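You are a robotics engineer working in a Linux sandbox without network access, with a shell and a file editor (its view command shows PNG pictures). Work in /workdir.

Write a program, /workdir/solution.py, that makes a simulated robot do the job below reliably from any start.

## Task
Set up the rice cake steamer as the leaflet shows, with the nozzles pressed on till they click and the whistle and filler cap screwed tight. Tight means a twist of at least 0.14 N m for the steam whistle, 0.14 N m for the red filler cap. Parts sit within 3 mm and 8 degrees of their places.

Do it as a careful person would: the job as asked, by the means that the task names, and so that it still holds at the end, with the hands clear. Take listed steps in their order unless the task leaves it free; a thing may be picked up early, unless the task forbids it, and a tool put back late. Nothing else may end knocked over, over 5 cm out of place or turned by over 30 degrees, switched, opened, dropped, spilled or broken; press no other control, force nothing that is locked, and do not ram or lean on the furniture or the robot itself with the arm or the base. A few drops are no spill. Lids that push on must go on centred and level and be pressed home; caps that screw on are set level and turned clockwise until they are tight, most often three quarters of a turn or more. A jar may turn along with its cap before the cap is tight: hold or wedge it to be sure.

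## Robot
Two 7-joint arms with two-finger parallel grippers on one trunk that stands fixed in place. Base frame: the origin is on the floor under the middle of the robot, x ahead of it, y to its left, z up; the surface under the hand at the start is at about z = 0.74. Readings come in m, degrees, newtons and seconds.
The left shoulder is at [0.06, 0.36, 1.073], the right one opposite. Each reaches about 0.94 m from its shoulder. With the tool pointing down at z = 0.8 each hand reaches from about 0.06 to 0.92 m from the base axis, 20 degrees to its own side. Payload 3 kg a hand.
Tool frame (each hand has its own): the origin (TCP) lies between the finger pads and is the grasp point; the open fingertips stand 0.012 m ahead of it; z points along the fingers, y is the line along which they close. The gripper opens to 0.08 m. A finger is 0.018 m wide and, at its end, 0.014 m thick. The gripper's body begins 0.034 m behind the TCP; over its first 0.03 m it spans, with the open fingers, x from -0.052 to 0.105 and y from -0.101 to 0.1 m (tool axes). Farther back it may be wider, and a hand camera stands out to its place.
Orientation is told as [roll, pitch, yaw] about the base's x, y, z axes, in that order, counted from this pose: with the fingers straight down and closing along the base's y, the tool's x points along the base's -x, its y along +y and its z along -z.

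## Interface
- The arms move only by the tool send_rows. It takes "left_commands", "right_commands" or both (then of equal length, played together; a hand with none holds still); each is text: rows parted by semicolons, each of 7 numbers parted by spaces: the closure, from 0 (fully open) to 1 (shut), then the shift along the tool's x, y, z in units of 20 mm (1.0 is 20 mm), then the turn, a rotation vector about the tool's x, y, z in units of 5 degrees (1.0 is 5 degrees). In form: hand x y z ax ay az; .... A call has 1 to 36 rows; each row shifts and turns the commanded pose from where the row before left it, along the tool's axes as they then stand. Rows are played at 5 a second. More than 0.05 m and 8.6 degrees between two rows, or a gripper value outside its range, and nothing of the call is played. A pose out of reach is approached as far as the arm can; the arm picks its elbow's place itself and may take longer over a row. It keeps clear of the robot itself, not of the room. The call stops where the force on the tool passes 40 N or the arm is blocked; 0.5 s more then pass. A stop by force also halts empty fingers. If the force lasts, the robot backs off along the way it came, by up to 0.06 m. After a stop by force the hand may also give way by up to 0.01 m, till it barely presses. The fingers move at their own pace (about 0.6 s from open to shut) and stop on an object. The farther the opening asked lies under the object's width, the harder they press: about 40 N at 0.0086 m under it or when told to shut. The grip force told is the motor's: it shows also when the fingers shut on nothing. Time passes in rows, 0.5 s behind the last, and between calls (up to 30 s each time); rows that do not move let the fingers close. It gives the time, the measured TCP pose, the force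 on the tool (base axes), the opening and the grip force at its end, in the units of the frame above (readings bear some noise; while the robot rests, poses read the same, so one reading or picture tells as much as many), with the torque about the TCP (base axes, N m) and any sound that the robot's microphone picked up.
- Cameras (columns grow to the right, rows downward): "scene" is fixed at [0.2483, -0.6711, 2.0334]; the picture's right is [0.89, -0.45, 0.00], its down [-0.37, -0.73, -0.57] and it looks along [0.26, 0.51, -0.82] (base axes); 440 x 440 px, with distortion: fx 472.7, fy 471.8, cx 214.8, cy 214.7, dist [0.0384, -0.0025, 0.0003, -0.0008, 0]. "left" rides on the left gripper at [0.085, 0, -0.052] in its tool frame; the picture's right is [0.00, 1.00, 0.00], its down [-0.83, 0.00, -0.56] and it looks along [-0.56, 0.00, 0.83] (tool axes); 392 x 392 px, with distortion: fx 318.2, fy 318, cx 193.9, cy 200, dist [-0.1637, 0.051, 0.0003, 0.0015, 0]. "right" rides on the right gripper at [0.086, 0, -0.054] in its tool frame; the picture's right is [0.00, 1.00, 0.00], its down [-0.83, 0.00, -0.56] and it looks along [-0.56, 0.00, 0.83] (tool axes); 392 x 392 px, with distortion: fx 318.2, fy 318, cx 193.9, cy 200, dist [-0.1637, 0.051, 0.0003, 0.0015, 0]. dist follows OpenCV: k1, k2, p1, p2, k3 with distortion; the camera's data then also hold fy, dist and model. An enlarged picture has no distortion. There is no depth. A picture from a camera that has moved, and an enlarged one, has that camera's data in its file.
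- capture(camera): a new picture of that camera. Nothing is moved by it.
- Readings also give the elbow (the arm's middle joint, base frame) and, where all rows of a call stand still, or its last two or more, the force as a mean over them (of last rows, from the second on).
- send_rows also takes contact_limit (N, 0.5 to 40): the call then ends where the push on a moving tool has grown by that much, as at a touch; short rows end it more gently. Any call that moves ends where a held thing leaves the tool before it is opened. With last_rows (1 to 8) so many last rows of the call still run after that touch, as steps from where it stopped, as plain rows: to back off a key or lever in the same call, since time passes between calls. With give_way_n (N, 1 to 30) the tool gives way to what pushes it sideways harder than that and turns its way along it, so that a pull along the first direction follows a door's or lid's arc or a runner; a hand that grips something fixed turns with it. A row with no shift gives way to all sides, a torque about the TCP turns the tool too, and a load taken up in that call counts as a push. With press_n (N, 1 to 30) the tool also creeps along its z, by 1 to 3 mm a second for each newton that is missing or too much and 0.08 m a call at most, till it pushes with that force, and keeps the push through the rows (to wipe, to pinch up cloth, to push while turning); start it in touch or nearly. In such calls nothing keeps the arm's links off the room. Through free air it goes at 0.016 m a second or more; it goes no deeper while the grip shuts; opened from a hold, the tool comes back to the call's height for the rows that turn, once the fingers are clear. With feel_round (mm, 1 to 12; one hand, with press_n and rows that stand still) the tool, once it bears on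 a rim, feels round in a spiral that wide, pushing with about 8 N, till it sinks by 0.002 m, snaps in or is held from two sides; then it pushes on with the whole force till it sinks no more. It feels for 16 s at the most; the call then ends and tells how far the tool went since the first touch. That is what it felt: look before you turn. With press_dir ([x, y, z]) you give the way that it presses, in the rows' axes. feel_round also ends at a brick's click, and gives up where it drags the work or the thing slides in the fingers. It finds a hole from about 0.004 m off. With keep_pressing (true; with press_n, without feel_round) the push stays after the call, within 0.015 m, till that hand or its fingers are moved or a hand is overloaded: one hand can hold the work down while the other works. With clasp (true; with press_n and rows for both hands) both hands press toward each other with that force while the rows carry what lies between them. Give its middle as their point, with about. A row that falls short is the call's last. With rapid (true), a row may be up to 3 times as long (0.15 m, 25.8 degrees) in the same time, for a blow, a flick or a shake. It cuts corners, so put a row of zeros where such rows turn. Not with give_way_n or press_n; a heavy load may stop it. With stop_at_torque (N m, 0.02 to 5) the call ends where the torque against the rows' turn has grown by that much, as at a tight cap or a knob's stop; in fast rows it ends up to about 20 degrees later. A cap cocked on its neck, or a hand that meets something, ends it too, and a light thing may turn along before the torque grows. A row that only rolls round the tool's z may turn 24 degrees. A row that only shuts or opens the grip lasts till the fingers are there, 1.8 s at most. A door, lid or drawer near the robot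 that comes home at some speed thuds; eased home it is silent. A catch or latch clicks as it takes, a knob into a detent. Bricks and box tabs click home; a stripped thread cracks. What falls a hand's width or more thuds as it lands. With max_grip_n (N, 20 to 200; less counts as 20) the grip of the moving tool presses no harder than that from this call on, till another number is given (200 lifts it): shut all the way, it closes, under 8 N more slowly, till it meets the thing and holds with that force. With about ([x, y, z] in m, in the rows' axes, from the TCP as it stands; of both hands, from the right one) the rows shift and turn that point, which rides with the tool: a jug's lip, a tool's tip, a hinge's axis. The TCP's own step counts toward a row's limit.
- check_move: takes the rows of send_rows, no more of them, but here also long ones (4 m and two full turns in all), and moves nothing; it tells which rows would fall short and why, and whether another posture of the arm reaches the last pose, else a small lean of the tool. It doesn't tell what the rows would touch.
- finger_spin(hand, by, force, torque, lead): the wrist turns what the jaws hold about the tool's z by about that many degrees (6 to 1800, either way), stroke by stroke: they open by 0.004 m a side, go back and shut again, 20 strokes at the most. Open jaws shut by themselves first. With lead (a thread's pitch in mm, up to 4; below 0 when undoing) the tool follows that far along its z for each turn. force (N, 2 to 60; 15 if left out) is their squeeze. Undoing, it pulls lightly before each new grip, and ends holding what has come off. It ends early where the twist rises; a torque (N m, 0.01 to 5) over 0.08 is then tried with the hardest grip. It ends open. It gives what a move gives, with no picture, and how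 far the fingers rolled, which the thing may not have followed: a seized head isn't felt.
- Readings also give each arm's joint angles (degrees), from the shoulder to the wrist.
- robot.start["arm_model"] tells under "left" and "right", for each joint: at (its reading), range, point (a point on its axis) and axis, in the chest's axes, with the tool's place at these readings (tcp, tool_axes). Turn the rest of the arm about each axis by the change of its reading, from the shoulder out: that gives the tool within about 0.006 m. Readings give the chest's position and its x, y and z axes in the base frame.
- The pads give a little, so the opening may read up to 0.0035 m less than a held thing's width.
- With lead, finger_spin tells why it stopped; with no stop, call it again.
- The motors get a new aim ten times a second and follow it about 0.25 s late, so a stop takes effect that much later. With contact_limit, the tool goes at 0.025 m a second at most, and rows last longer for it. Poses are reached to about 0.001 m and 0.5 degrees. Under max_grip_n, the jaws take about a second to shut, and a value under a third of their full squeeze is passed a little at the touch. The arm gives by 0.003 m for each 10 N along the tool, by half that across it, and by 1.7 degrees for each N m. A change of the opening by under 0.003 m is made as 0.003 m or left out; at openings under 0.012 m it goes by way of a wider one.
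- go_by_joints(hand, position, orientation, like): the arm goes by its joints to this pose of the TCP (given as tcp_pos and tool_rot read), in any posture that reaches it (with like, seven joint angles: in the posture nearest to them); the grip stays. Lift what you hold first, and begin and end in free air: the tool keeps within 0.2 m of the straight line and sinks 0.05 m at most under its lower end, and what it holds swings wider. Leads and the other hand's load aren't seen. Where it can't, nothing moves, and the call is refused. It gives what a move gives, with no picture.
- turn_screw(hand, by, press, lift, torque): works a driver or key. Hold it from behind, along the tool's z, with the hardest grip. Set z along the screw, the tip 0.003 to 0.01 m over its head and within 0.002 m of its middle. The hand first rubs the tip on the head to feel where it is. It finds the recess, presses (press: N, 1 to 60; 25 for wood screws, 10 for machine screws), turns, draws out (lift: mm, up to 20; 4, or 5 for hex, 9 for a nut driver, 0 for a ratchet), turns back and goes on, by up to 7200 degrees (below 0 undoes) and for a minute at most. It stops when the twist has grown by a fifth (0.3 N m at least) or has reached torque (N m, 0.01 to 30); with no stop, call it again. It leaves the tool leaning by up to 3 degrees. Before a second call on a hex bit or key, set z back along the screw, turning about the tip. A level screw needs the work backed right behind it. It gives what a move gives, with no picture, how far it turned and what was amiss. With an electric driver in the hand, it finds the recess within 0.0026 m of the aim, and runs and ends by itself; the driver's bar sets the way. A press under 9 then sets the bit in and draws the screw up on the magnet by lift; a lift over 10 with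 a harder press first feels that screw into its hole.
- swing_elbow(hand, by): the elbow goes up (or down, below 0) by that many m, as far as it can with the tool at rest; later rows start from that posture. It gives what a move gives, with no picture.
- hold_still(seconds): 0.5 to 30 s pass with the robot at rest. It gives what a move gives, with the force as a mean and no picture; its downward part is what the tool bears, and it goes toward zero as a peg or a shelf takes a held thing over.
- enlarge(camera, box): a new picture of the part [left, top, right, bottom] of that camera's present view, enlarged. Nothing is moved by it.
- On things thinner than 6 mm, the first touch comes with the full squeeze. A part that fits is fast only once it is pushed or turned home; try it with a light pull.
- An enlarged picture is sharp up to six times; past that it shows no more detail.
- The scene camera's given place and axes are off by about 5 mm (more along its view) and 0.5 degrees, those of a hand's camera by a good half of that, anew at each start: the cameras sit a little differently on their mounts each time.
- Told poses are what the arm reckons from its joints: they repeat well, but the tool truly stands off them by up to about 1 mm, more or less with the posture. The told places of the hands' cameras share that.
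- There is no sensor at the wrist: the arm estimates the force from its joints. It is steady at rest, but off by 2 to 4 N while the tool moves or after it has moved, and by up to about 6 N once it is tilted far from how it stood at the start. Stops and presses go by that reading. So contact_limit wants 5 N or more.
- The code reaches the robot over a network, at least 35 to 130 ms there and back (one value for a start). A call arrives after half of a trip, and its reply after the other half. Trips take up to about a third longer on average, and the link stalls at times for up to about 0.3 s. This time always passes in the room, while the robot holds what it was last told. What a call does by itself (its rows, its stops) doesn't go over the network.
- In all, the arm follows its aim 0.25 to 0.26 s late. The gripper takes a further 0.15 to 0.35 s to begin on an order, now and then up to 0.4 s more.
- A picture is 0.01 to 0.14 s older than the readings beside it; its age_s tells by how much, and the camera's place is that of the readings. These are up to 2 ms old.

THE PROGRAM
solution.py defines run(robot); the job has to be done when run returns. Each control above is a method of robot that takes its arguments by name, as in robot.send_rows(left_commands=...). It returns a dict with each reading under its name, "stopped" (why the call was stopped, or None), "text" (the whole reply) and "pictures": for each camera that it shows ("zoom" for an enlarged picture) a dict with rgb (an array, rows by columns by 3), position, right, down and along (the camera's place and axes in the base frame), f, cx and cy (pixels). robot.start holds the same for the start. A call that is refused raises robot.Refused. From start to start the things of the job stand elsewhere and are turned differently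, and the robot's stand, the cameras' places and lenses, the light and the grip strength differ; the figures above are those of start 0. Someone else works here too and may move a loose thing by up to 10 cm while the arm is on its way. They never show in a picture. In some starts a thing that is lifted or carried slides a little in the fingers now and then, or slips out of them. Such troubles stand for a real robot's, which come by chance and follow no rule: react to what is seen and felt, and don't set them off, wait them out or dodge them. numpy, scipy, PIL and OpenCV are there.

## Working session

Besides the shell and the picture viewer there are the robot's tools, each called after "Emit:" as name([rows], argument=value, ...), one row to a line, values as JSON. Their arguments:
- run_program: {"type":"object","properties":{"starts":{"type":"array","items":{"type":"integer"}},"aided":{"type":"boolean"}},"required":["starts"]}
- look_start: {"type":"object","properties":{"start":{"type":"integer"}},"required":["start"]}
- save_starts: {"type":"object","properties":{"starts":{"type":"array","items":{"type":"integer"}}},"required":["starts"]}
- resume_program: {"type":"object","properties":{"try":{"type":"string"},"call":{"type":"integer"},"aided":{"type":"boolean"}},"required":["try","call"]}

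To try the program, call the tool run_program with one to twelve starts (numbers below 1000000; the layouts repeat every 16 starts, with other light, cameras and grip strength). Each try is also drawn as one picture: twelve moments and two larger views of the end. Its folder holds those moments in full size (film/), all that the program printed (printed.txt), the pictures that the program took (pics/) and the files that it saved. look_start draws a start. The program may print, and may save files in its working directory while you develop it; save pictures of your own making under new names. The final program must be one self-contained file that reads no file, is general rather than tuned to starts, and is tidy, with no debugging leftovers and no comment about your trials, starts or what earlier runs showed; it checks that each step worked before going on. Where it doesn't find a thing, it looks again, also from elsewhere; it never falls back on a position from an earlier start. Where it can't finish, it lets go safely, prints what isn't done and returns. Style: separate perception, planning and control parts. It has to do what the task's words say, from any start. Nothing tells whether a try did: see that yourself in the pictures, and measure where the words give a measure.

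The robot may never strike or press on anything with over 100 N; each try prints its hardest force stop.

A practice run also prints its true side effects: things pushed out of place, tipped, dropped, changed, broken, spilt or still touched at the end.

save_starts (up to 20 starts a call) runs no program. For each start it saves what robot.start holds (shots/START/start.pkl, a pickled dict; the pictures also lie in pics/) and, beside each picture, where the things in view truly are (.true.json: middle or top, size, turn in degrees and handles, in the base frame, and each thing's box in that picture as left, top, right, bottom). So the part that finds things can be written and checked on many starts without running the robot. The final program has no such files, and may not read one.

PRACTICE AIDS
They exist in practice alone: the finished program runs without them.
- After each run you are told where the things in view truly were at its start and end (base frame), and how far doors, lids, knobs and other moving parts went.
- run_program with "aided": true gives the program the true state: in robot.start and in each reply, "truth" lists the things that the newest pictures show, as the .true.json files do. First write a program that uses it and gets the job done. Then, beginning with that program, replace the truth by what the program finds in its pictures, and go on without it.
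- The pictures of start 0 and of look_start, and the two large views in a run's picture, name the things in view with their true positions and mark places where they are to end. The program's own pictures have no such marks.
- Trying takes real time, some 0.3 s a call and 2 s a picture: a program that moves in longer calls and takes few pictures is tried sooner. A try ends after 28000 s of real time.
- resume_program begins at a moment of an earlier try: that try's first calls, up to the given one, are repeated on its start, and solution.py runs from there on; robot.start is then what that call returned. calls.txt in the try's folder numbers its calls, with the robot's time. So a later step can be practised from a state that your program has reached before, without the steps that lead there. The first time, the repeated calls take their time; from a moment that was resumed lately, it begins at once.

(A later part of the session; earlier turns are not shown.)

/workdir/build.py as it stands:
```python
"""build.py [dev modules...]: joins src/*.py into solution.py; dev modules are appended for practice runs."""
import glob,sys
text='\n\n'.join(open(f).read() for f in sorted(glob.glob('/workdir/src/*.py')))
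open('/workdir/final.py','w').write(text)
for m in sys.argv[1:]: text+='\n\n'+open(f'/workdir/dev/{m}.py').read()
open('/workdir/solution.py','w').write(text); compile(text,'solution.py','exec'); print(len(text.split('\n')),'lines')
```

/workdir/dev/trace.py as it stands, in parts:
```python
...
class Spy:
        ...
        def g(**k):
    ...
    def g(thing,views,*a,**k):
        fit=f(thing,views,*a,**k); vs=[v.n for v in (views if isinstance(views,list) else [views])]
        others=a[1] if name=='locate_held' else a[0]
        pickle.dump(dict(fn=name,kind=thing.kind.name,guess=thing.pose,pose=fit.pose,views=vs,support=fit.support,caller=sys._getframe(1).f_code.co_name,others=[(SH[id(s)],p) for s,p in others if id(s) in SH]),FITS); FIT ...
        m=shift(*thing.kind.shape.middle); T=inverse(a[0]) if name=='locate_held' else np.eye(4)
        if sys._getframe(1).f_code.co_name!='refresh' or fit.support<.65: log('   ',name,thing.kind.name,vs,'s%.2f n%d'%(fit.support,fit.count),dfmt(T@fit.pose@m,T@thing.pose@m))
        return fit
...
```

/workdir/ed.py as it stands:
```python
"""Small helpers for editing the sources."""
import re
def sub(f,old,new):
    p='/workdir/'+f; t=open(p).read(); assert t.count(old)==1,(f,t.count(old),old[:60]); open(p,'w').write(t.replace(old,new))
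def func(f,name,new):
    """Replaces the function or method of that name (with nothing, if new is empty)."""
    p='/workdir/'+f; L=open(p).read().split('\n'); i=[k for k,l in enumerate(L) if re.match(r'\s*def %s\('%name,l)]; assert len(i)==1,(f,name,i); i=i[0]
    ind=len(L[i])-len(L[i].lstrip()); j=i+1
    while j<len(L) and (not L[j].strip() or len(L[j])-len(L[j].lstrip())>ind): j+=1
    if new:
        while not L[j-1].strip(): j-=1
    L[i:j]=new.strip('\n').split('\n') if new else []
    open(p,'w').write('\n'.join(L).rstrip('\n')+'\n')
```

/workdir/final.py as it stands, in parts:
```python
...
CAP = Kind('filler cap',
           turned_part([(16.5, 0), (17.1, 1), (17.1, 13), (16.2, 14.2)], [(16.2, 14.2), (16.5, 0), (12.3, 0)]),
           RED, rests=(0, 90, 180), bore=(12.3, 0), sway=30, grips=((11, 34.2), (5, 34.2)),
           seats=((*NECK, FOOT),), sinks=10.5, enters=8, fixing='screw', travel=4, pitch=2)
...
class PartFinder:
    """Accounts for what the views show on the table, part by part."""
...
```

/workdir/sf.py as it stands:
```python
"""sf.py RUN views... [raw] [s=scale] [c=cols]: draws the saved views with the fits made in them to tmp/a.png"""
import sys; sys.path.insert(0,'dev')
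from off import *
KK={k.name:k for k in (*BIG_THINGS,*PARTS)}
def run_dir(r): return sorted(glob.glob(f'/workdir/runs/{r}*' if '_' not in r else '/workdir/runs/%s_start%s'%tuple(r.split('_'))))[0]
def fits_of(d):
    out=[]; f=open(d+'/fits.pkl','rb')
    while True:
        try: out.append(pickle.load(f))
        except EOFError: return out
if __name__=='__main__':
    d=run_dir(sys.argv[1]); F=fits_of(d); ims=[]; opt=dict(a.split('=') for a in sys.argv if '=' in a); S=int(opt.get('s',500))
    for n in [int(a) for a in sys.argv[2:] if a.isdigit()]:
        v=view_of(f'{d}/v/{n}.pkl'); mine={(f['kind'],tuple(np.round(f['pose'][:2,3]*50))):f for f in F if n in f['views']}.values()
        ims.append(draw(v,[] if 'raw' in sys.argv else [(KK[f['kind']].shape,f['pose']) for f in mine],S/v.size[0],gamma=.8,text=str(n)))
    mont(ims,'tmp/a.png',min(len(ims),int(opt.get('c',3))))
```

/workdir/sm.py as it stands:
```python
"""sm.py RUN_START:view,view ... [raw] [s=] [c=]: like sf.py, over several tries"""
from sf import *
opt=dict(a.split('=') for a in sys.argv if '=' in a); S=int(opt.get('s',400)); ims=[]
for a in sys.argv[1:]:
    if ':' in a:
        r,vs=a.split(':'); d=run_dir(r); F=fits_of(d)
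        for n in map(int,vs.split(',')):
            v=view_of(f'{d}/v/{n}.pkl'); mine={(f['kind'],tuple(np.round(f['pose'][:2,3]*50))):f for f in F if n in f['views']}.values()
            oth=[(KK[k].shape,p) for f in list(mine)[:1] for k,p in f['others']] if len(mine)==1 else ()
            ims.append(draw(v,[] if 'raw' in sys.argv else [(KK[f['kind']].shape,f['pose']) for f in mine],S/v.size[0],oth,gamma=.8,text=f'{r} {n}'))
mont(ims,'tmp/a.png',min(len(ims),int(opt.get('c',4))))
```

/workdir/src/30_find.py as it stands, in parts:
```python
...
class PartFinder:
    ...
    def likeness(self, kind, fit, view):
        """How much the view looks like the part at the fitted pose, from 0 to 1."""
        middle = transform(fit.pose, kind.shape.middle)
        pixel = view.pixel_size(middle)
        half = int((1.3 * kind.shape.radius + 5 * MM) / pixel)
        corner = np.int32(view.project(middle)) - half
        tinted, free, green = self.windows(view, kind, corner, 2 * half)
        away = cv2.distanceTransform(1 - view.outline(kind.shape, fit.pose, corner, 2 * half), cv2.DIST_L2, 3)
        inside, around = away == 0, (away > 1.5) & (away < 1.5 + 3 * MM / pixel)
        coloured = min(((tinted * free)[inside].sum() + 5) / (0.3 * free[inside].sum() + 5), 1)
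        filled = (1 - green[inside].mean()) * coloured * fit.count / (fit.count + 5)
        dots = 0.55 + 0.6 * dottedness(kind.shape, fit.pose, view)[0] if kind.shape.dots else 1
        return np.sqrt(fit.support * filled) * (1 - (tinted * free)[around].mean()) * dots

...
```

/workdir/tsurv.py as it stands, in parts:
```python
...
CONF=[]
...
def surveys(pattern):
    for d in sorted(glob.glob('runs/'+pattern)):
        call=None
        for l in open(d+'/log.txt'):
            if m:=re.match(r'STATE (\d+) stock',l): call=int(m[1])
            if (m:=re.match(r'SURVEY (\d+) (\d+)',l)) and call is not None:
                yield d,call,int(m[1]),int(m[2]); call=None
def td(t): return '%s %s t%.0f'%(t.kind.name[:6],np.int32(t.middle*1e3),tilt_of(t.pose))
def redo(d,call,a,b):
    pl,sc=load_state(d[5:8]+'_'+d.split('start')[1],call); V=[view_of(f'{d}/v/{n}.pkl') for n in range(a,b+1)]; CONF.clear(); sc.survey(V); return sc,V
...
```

```bash
cd /workdir && cat endv.py | head -30; for s in 103 101 99; do echo == $s; grep -E "STATE|TROUBLE|PLAN|INSERT|SURVEY|GONE" runs/039_start$s/log.txt | grep -v -E "INSERT.*True" | cut -c1-170 | awk '/STATE/{printf "%s %s %s | ", $2,$3,$4; next} {print}'; done
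```

```text
"""endv.py RUN: the last view of the whole steamer in each try (traced runs)"""
from sf import *
import re
ims=[]
for d in sorted(glob.glob('runs/'+sys.argv[1]+'*')):
    n=re.findall(r'locate lid \[(\d+)\]',open(d+'/log.txt').read())[-1]
    v=view_of(f'{d}/v/{n}.pkl'); ims.append(draw(v,[],400/v.size[0],text=d[5:]))
mont(ims,'tmp/a.png',4)
== 103
0 stock cpu | SURVEY 1 8 missing [] changed []
58 lid 0 | PLAN lid [815.2 493.3 760.6] t0 mount left lean0 op32 c1.7/3.1
INSERT lid False [-1.6 -0.2 7.0](-0.0 0.2 0.4) lean0
TROUBLE do the lid does not go into its place
125 stock cpu | SURVEY 18 25 missing [] changed ['boiler [702.7 113.7 782.5] t0']
177 lid 0 | PLAN lid [816.4 493.4 760.8] t0 mount left lean0 op32 c1.7/3.2
234 filler cap | PLAN filler cap [799.4 -202.0 747.1] t0 mount right lean0 op43 c1.7/3.9
302 whistle 0 | PLAN whistle [496.1 79.3 750.3] t97 mount right lean46 op24 c5.4/11.5
375 nozzle 0 | PLAN nozzle [509.9 606.0 749.3] t0 mount left lean0 op36 c1.6/3.9
403 nozzle 1 | PLAN nozzle [519.5 153.6 749.4] t0 mount left lean0 op36 c1.6/3.9
431 nozzle 2 | PLAN nozzle [511.8 341.6 749.3] t0 mount left lean0 op36 c1.8/4.0
459 nozzle 3 | PLAN nozzle [688.9 305.1 749.3] t0 mount left lean16 op36 c3.8/6.5
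487 strainer 0 | PLAN strainer [621.4 -414.8 748.5] t0 mount right lean0 op35 c1.5/3.3
517 strainer 1 | PLAN strainer [476.2 -284.6 748.5] t0 mount right lean8 op35 c2.5/5.0
544 strainer 2 | PLAN mould [742.5 -128.1 776.0] t0 set down right lean0 op47 c1.5/13.5
PLAN strainer [750.3 -59.2 748.5] t0 mount right lean25 op35 c3.7/7.6
595 strainer 3 | TROUBLE do no hand can get at the strainer
596 stock cpu | SURVEY 98 105 missing [] changed ['strainer [746.8 69.4 839.4] t90']
666 strainer 3 | TROUBLE do no hand can get at the strainer
667 stock cpu | SURVEY 115 122 missing [] changed ['strainer [803.6 89.8 748.5] t0']
SURVEY 115 139 missing [] changed []
801 strainer 3 | PLAN lid [706.5 114.6 837.5] t0 slide right lean0 op32 c2.6/4.2
PLAN lid [680.1 109.6 836.7] t0 slide right lean0 op32 c2.3/3.8
PLAN strainer [802.3 90.1 748.5] t0 mount left lean10 op35 c3.3/5.5
869 mould 0 | PLAN mould [420.9 160.5 776.0] t0 mount right lean0 op47 c1.4/2.9
898 mould 1 | PLAN mould [473.3 -32.7 776.0] t0 mount left lean0 op47 c1.5/2.9
927 mould 2 | PLAN mould [399.1 9.8 776.0] t0 mount left lean0 op47 c1.7/3.1
953 mould 3 | PLAN mould [552.8 -347.5 776.1] t0 mount right lean16 op47 c2.9/6.0
982 pusher 0 | PLAN pusher [672.6 -351.6 802.4] t0 mount right lean0 op27 c1.4/3.9
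1026 end cpu | == 101
0 stock cpu | SURVEY 1 8 missing [] changed []
58 lid 0 | PLAN lid [719.1 624.4 761.3] t1 mount left lean0 op32 c1.5/3.1
115 filler cap | PLAN filler cap [463.7 -205.5 747.1] t0 mount left lean0 op43 c1.5/3.7
178 whistle 0 | PLAN whistle [744.7 181.7 750.4] t96 set down left lean43 op52 c21.1/34.8
TROUBLE do the fingers did not shut on the whistle as they should
195 stock cpu | SURVEY 31 38 missing [] changed ['whistle [737.6 158.4 750.3] t96']
263 whistle 0 | PLAN lid [607.2 195.0 837.9] t0 slide right lean0 op32 c1.6/3.1
PLAN whistle [739.2 157.8 750.3] t97 set down left lean25 op74 c11.2/25.2
PLAN whistle [319.7 79.3 770.1] t1 mount right lean0 op24 c1.6/3.2
371 nozzle 0 | PLAN nozzle [706.6 409.1 749.3] t0 mount left lean0 op36 c1.5/3.6
402 nozzle 1 | PLAN nozzle [563.5 617.2 749.3] t0 mount left lean0 op36 c1.5/3.7
430 nozzle 2 | PLAN nozzle [542.5 440.2 749.3] t0 mount left lean0 op36 c1.7/3.9
458 nozzle 3 | PLAN nozzle [425.1 180.0 749.3] t0 mount left lean0 op36 c2.1/4.4
486 strainer 0 | PLAN strainer [745.3 107.6 748.5] t0 mount left lean0 op35 c1.6/3.0
513 strainer 1 | PLAN strainer [732.1 -145.7 748.5] t0 mount right lean0 op35 c2.5/4.1
545 strainer 2 | PLAN strainer [479.1 104.3 748.5] t0 mount right lean16 op35 c3.6/6.5
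572 strainer 3 | PLAN strainer [628.7 -243.0 748.5] t0 mount right lean20 op35 c4.2/7.5
599 mould 0 | PLAN mould [595.2 -17.6 776.1] t0 mount left lean0 op47 c1.4/2.8
TROUBLE do the mould is not where it was
613 stock cpu | SURVEY 110 117 missing [] changed ['mould [498.2 -35.9 776.0] t0']
684 mould 0 | PLAN mould [499.1 -35.6 776.1] t0 mount left lean0 op47 c1.5/2.8
710 mould 1 | PLAN mould [604.9 -73.3 776.0] t0 mount left lean0 op47 c1.5/2.9
736 mould 2 | PLAN mould [400.4 -47.6 776.0] t0 mount left lean0 op47 c1.6/3.1
762 mould 3 | PLAN mould [803.6 -169.3 776.0] t0 mount right lean16 op47 c2.9/6.0
791 pusher 0 | PLAN pusher [670.4 -213.6 799.0] t0 mount right lean0 op27 c1.4/3.5
835 end cpu | == 99
0 stock cpu | SURVEY 1 8 missing [] changed []
58 lid 0 | PLAN lid [724.2 599.5 760.4] t0 mount left lean0 op32 c1.5/3.1
116 filler cap | GONE 18 ['filler cap [684.1 511.8 759.9] t0']
TROUBLE do the filler cap is not where it was
124 stock cpu | SURVEY 19 26 missing [] changed ['filler cap [644.5 255.8 836.6] t0']
193 filler cap | GONE 35 ['filler cap [644.5 255.8 836.6] t0']
PLAN filler cap [644.5 255.8 836.6] t0 mount left lean0 op43 c2.2/4.3
TROUBLE do the filler cap is not where it was
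204 stock cpu | SURVEY 37 44 missing [] changed []
SURVEY 37 60 missing [] changed ['filler cap [786.9 -23.8 747.1] t0']
336 filler cap | PLAN filler cap [785.5 -23.9 747.1] t0 mount left lean8 op43 c3.5/6.3
397 whistle 0 | PLAN whistle [817.6 93.3 750.3] t97 set down left lean25 op74 c10.5/24.0
TROUBLE do the left arm did not get through (stopped in row 4 (left hand): the held thing left the tool; the commanded pose is now the measured one)
417 stock cpu | SURVEY 83 90 missing [] changed ['whistle [821.8 92.8 750.3] t96']
485 whistle 0 | PLAN whistle [821.6 92.3 750.3] t97 mount left lean30 op24 c4.2/11.1
549 nozzle 0 | PLAN nozzle [582.8 447.9 749.4] t0 mount left lean0 op36 c1.6/3.8
580 nozzle 1 | PLAN nozzle [548.9 532.9 749.4] t0 mount left lean0 op36 c1.6/3.3
608 nozzle 2 | PLAN nozzle [505.4 456.4 749.4] t0 mount left lean0 op36 c1.8/4.4
636 nozzle 3 | PLAN nozzle [464.9 560.4 749.3] t0 mount left lean0 op36 c1.8/4.7
TROUBLE do the left arm did not get through (stopped in row 5 (left hand): the held thing left the tool; the commanded pose is now the measured one)
654 stock cpu | SURVEY 126 133 missing [] changed []
721 nozzle 3 | PLAN nozzle [463.1 559.3 749.3] t0 mount left lean0 op36 c1.8/4.7
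749 strainer 0 | PLAN strainer [520.3 -96.6 748.5] t0 mount left lean0 op35 c1.5/3.0
TROUBLE do the strainer is not where it was
764 stock cpu | SURVEY 148 155 missing [] changed ['strainer [434.1 -113.5 749.5] t41']
831 strainer 0 | PLAN strainer [618.0 -105.4 748.5] t0 mount left lean0 op35 c2.3/3.8
858 strainer 1 | PLAN strainer [786.6 -249.8 748.5] t0 mount right lean8 op35 c2.2/4.8
890 strainer 2 | PLAN strainer [508.6 72.7 748.5] t0 mount right lean8 op35 c2.8/5.0
919 strainer 3 | PLAN strainer [432.7 -113.1 749.5] t41 mount right lean38 op35 c4.8/6.4
946 mould 0 | PLAN mould [595.6 43.4 776.0] t0 mount left lean0 op47 c1.4/2.9
975 mould 1 | PLAN mould [462.7 -31.9 776.1] t0 mount left lean0 op47 c1.5/3.2
1001 mould 2 | PLAN mould [717.8 -340.3 776.1] t0 mount right lean0 op47 c1.4/3.0
1030 mould 3 | PLAN mould [565.1 -211.7 776.1] t0 mount right lean0 op47 c1.6/3.0
1056 pusher 0 | PLAN pusher [670.5 -214.7 803.9] t0 mount right lean0 op27 c1.4/2.8
1100 end cpu | 
```

View /workdir/runs/039_start105/film.png

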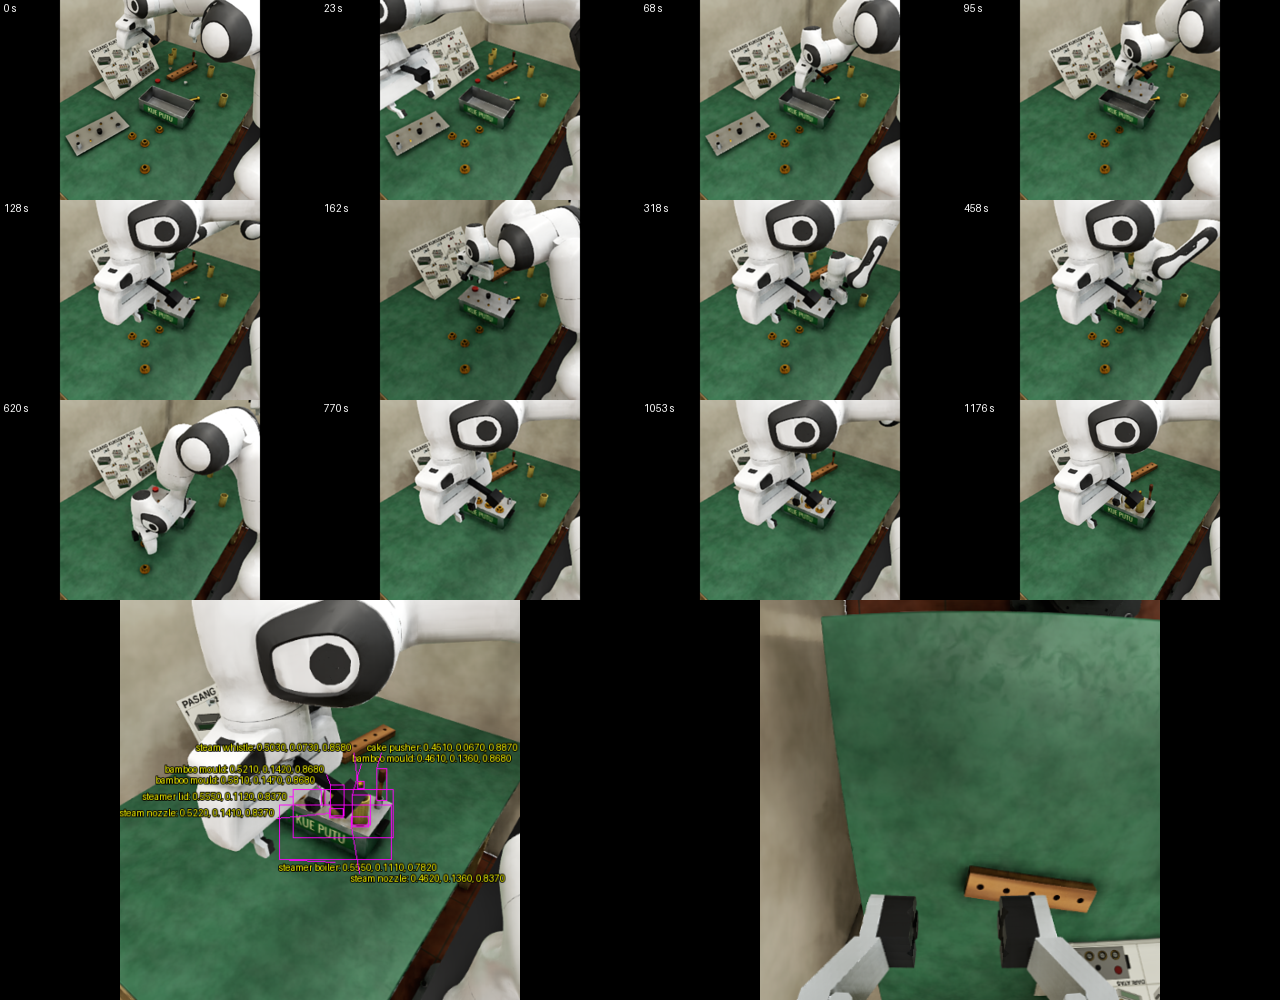

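```bash
cd /workdir && export OMP_NUM_THREADS=1 OPENBLAS_NUM_THREADS=1 && python3 endv.py 039 && cp tmp/a.png tmp/b.png && cat > t43.py <<'EOF'
from tsurv import *
_s=PartFinder.sureness
def s2(self,g):
    r=_s(self,g)
    if g.kind is CAP or r[0]>.5: print('   sureness',td(g),'%.2f'%r[0])
    return r
PartFinder.sureness=s2
for d,call,a,b in surveys('039_start99'):
    if a in (1,19,37) and b-a==7:
        sc,V=redo(d,call,a,b)
        print(call,a,b,[(td(t),'%.2f'%max([s for s,p in CONF if p is t],default=1)) for t in sc.things if t.kind is CAP],[('%.2f'%s,td(p)) for s,p in CONF if p.kind is CAP and s>.3],flush=True)
EOF
python3 t43.py; python3 sm.py 039_99:1,2,3,5,6,7 raw s=420 c=3
```

```text
   sureness filler [685 510 759] t0 0.73
   sureness pusher [ 670 -215  803] t0 0.69
0 1 8 [('filler [684 511 759] t0', '0.73')] [('0.73', 'filler [684 511 759] t0')]
   sureness filler [644 260 836] t0 0.82
   sureness pusher [ 670 -215  803] t0 0.71
124 19 26 [('filler [644 255 836] t0', '0.82')] [('0.82', 'filler [644 255 836] t0')]
   sureness filler [645 259 837] t0 0.78
   sureness pusher [ 670 -215  804] t0 0.65
204 37 44 [('filler [645 256 837] t0', '0.78')] [('0.78', 'filler [645 256 837] t0')]
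```

View /workdir/tmp/b.png

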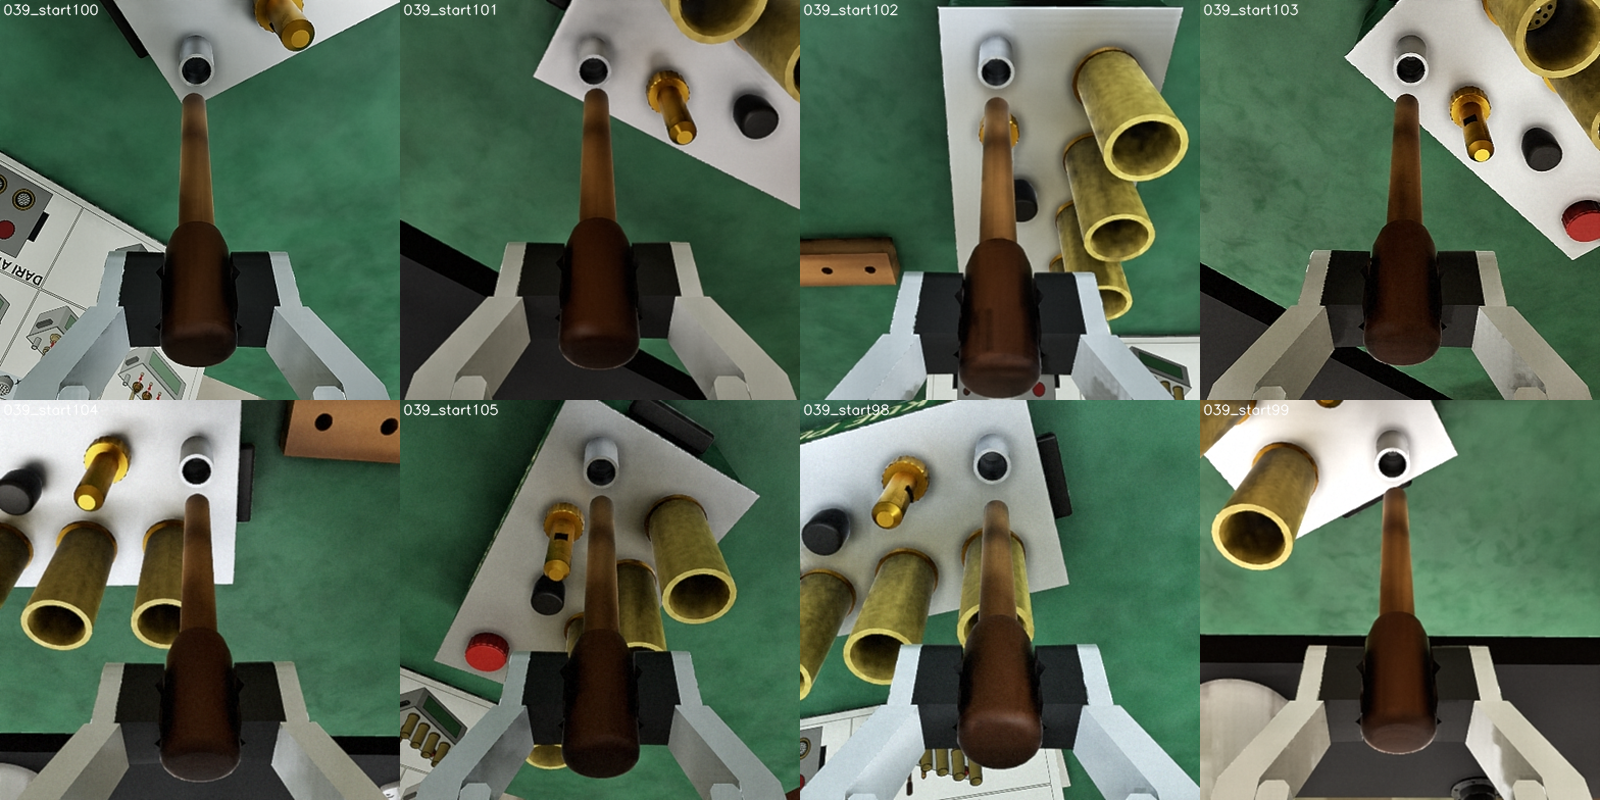

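View /workdir/tmp/a.png

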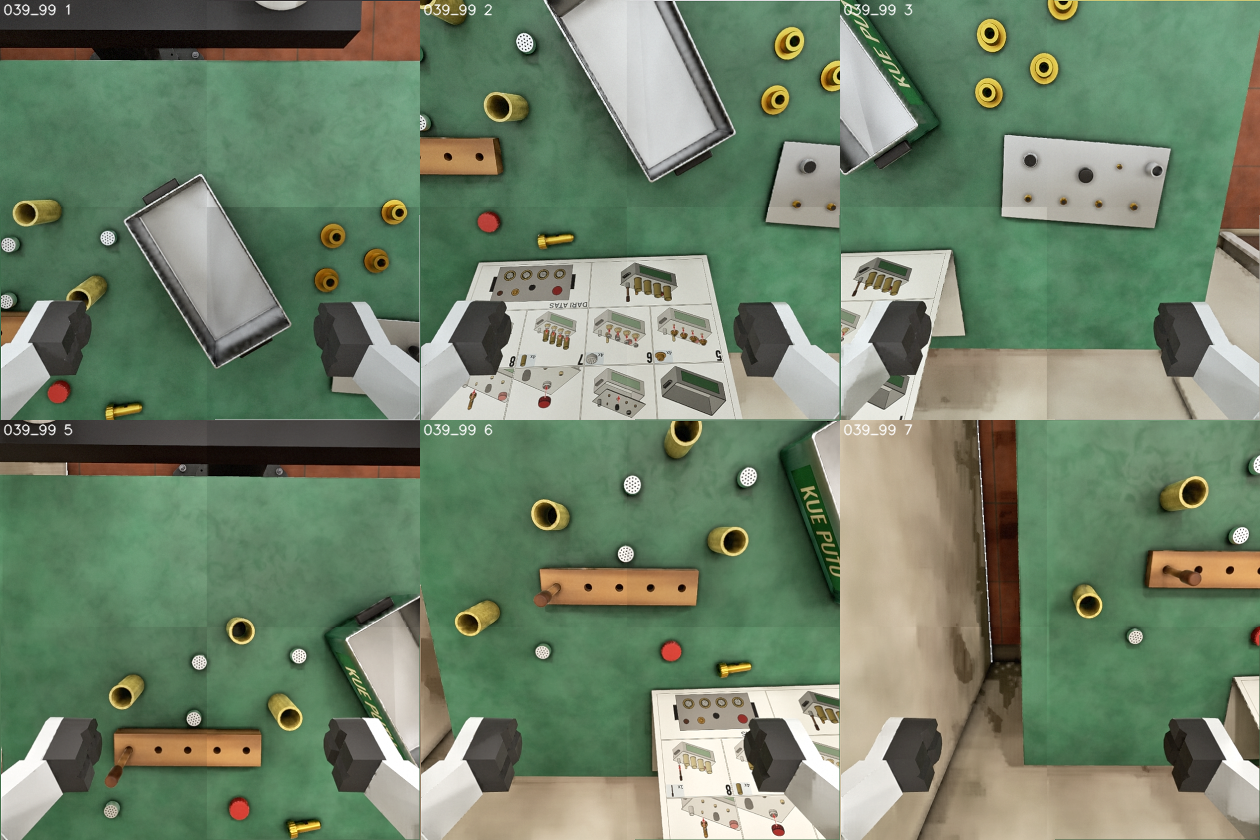

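```bash
cd /workdir && export OMP_NUM_THREADS=1 OPENBLAS_NUM_THREADS=1 && cat > e_tmp.py <<'EOF'
from ed import *
sub('src/30_find.py','''        coloured = min(((tinted * free)[inside].sum() + 5) / (0.3 * free[inside].sum() + 5), 1)
''','''        coloured = min(((tinted * free)[inside].sum() + 5) / (0.3 * free[inside].sum() + 5),
                       tinted[inside].mean() / 0.08, 1)
''')
EOF
python3 e_tmp.py && rm e_tmp.py && python3 build.py trace && nproc && free -g | head -2 && python3 t43.py && for i in 0 1 2 3; do (timeout 3000 python3 tsurv.py $i 4 '03[0149]*' > tmp/s$i.txt 2>&1 &); done; sleep 420; cat tmp/s?.txt | cut -c1-5 | sort | uniq -c; grep -h -v ^same tmp/s?.txt | cut -c1-300
```

```text
2384 lines
1
               total        used        free      shared  buff/cache   available
Mem:               3           0           2           0           0           3
   sureness filler [685 510 759] t0 0.00
   sureness pusher [ 670 -215  803] t0 0.69
0 1 8 [('filler [787 -24 747] t0', '0.75')] [('0.75', 'filler [787 -24 747] t0'), ('0.61', 'filler [786 -24 747] t180'), ('0.43', 'filler [782 -23 757] t90'), ('0.42', 'filler [780 -20 757] t90'), ('0.74', 'filler [787 -24 747] t0'), ('0.61', 'filler [786 -24 747] t180'), ('0.41', 'filler [779 -24 757] t90'), ('0.44', 'filler [779 -23 757] t90'), ('0.74', 'filler [787 -24 747] t0'), ('0.62', 'filler [786 -24 747] t180'), ('0.43', 'filler [783 -22 757] t90'), ('0.40', 'filler [784 -23 752] t90'), ('0.75', 'filler [787 -24 747] t0'), ('0.43', 'filler [781 -21 757] t90'), ('0.47', 'filler [780 -21 757] t90'), ('0.61', 'filler [786 -24 747] t180'), ('0.74', 'filler [787 -24 747] t0'), ('0.31', 'filler [792 -31 757] t90'), ('0.62', 'filler [787 -24 747] t180')]
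   sureness filler [644 260 836] t0 0.00
   sureness pusher [ 670 -215  803] t0 0.71
124 19 26 [('filler [786 -24 747] t0', '0.77')] [('0.77', 'filler [786 -24 747] t0'), ('0.61', 'filler [786 -24 747] t180'), ('0.45', 'filler [783 -23 752] t90'), ('0.36', 'filler [783 -22 757] t90'), ('0.77', 'filler [786 -24 747] t0'), ('0.62', 'filler [786 -24 747] t180'), ('0.46', 'filler [780 -23 757] t90'), ('0.43', 'filler [780 -23 757] t90'), ('0.77', 'filler [786 -24 747] t0'), ('0.61', 'filler [786 -24 747] t180'), ('0.42', 'filler [779 -23 757] t90'), ('0.39', 'filler [781 -24 757] t90'), ('0.77', 'filler [786 -24 747] t0'), ('0.38', 'filler [779 -18 757] t90'), ('0.40', 'filler [780 -17 757] t90'), ('0.61', 'filler [786 -24 747] t180'), ('0.33', 'filler [792 -33 757] t90')]
   sureness filler [645 259 837] t0 0.00
   sureness pusher [ 670 -215  804] t0 0.65
204 37 44 [('filler [786 -24 747] t0', '0.75')] [('0.75', 'filler [786 -24 747] t0'), ('0.61', 'filler [786 -24 747] t180'), ('0.51', 'filler [784 -23 752] t90'), ('0.43', 'filler [779 -19 757] t90'), ('0.75', 'filler [786 -24 747] t0'), ('0.61', 'filler [786 -24 747] t180'), ('0.44', 'filler [780 -23 757] t90'), ('0.38', 'filler [780 -23 757] t90'), ('0.75', 'filler [786 -24 747] t0'), ('0.61', 'filler [786 -24 747] t180'), ('0.46', 'filler [783 -23 757] t90'), ('0.39', 'filler [784 -23 757] t90'), ('0.75', 'filler [786 -24 747] t0'), ('0.48', 'filler [781 -22 757] t90'), ('0.48', 'filler [780 -21 757] t90'), ('0.61', 'filler [786 -24 747] t180'), ('0.74', 'filler [787 -24 747] t0'), ('0.61', 'filler [786 -24 747] t180')]
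      9 LOW 0
     18 same 
LOW 030_start77 0 1 9s + [] - [] missing [] low ['whistl [ 854 -216  750] t96 s0.68']
LOW 031_start82 487 92 11s + [] - [] missing [] low ['pusher [ 607 -231  799] t0 s0.66']
LOW 031_start83 0 1 9s + [] - [] missing [] low ['whistl [815  94 750] t96 s0.60']
LOW 030_start72 106 18 19s + [] - [] missing [] low ['pusher [ 658 -413  799] t0 s0.59']
LOW 030_start74 0 1 8s + [] - [] missing [] low ['whistl [ 878 -272  750] t96 s0.57']
LOW 031_start82 594 119 11s + [] - [] missing [] low ['pusher [ 605 -227  799] t0 s0.46']
LOW 030_start91 0 1 13s + [] - [] missing [] low ['filler [ 784 -234  747] t0 s0.70']
LOW 031_start82 827 172 10s + [] - [] missing [] low ['pusher [ 606 -231  798] t0 s0.66']
LOW 030_start76 0 1 13s + [] - [] missing [] low ['whistl [743 -40 750] t96 s0.66']
```

```bash
cd /workdir && sleep 570; cat tmp/s?.txt | cut -c1-4 | sort | uniq -c; pgrep -f tsurv.py | wc -l
```

```text
     10 DIFF
     17 LOW 
     34 same
8
```

```bash
cd /workdir && sleep 570; cat tmp/s?.txt | cut -c1-4 | sort | uniq -c; pgrep -f tsurv.py | wc -l; grep -h ^DIFF tmp/s?.txt | cut -c1-260
```

```text
     15 DIFF
     17 LOW 
     34 same
8
DIFF 031_start88 278 51 6s + ['whistl [660 113 856] t28 s0.74', 'pusher [ 663 -242  803] t0 s0.79'] - ['pusher [ 665 -242  799] t0', 'whistl [662 127 837] t96'] missing [] low []
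DIFF 034_start87 742 138 11s + ['pusher [ 665 -273  770] t88 s0.81'] - [] missing [] low []
DIFF 034_start87 1258 250 9s + ['pusher [ 666 -274  771] t88 s0.80'] - [] missing [] low []
DIFF 034_start95 695 149 147s + ['lid [634  81 846] t1 s1.00', 'filler [729  55 845] t1 s0.81'] - ['lid [607  85 838] t0', 'filler [730  62 835] t0'] missing [] low ['whistl [716 -47 750] t96 s0.65']
DIFF 034_start95 1582 288 158s + ['lid [ 552 -233  795] t16 s1.00', 'filler [ 556 -139  769] t16 s0.91', 'mould [ 553 -377  776] t0 s0.86', 'strain [ 481 -110  748] t0 s0.90'] - ['lid [607  85 838] t0'] missing ['strainer'] low []
DIFF 031_start88 410 83 6s + ['whistl [660 113 856] t28 s0.72'] - ['whistl [667 106 857] t0'] missing [] low []
DIFF 034_start87 871 166 10s + ['pusher [ 666 -275  771] t88 s0.84'] - [] missing [] low []
DIFF 034_start95 958 192 281s + ['lid [ 552 -233  795] t16 s1.00', 'filler [ 556 -140  769] t16 s0.89', 'mould [ 554 -377  776] t0 s0.84', 'strain [ 481 -110  748] t0 s0.92'] - ['lid [607  85 838] t0'] missing ['strainer'] low []
DIFF 034_start95 1793 321 137s + ['lid [ 552 -233  795] t16 s1.00', 'filler [ 556 -139  770] t16 s0.89', 'mould [ 554 -377  776] t0 s0.87', 'strain [ 480 -110  748] t0 s0.93'] - ['lid [607  85 838] t0', 'filler [ 559 -142  753] t0'] missing ['strainer'] low []
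DIFF 034_start87 1000 194 10s + ['pusher [ 666 -275  770] t88 s0.82'] - [] missing [] low []
DIFF 034_start95 1169 225 218s + ['lid [ 552 -233  795] t16 s1.00', 'filler [ 556 -139  770] t16 s0.90', 'mould [ 553 -377  776] t0 s0.86', 'strain [ 480 -110  748] t0 s0.92'] - ['lid [607  85 838] t0', 'filler [ 558 -142  751] t0', 'strain [485  47 841] t90']
DIFF 031_start88 204 34 6s + ['whistl [660 112 855] t28 s0.84'] - ['whistl [662 129 836] t96'] missing [] low []
DIFF 034_start87 613 110 11s + ['pusher [ 665 -274  771] t88 s0.84'] - [] missing [] low []
DIFF 034_start87 1129 222 11s + ['pusher [ 666 -277  771] t88 s0.77'] - [] missing [] low []
DIFF 034_start95 1371 255 286s + ['lid [ 552 -233  795] t16 s1.00', 'filler [ 556 -140  769] t16 s0.90', 'mould [ 553 -378  776] t0 s0.86', 'strain [ 480 -110  748] t0 s0.89'] - ['lid [607  85 838] t0', 'filler [ 558 -142  752] t0'] missing ['strainer'] low []
```

```bash
cd /workdir; pkill -f tsurv.py; sleep 1; export OMP_NUM_THREADS=1 OPENBLAS_NUM_THREADS=1; cat tmp/s?.txt | grep -c 039_; timeout 560 python3 tsurv.py 0 1 '039*' > tmp/s0.txt 2>&1; cut -c1-4 tmp/s0.txt | sort | uniq -c; grep ^DIFF tmp/s0.txt | cut -c1-220
```

```text
0
      3 DIFF
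      8 LOW 
     12 same
DIFF 039_start104 0 1 7s + ['filler [ 893 -211  747] t0 s0.78'] - ['filler [715 617 760] t0'] missing [] low []
DIFF 039_start99 0 1 14s + ['filler [787 -24 747] t0 s0.75'] - ['filler [684 511 759] t0'] missing [] low ['pusher [ 672 -214  799] t0 s0.70', 'whistl [820  92 750] t96 s0.68']
DIFF 039_start99 124 19 8s + ['filler [786 -24 747] t0 s0.77'] - ['filler [644 255 836] t0'] missing [] low ['whistl [820  92 750] t96 s0.60']
```

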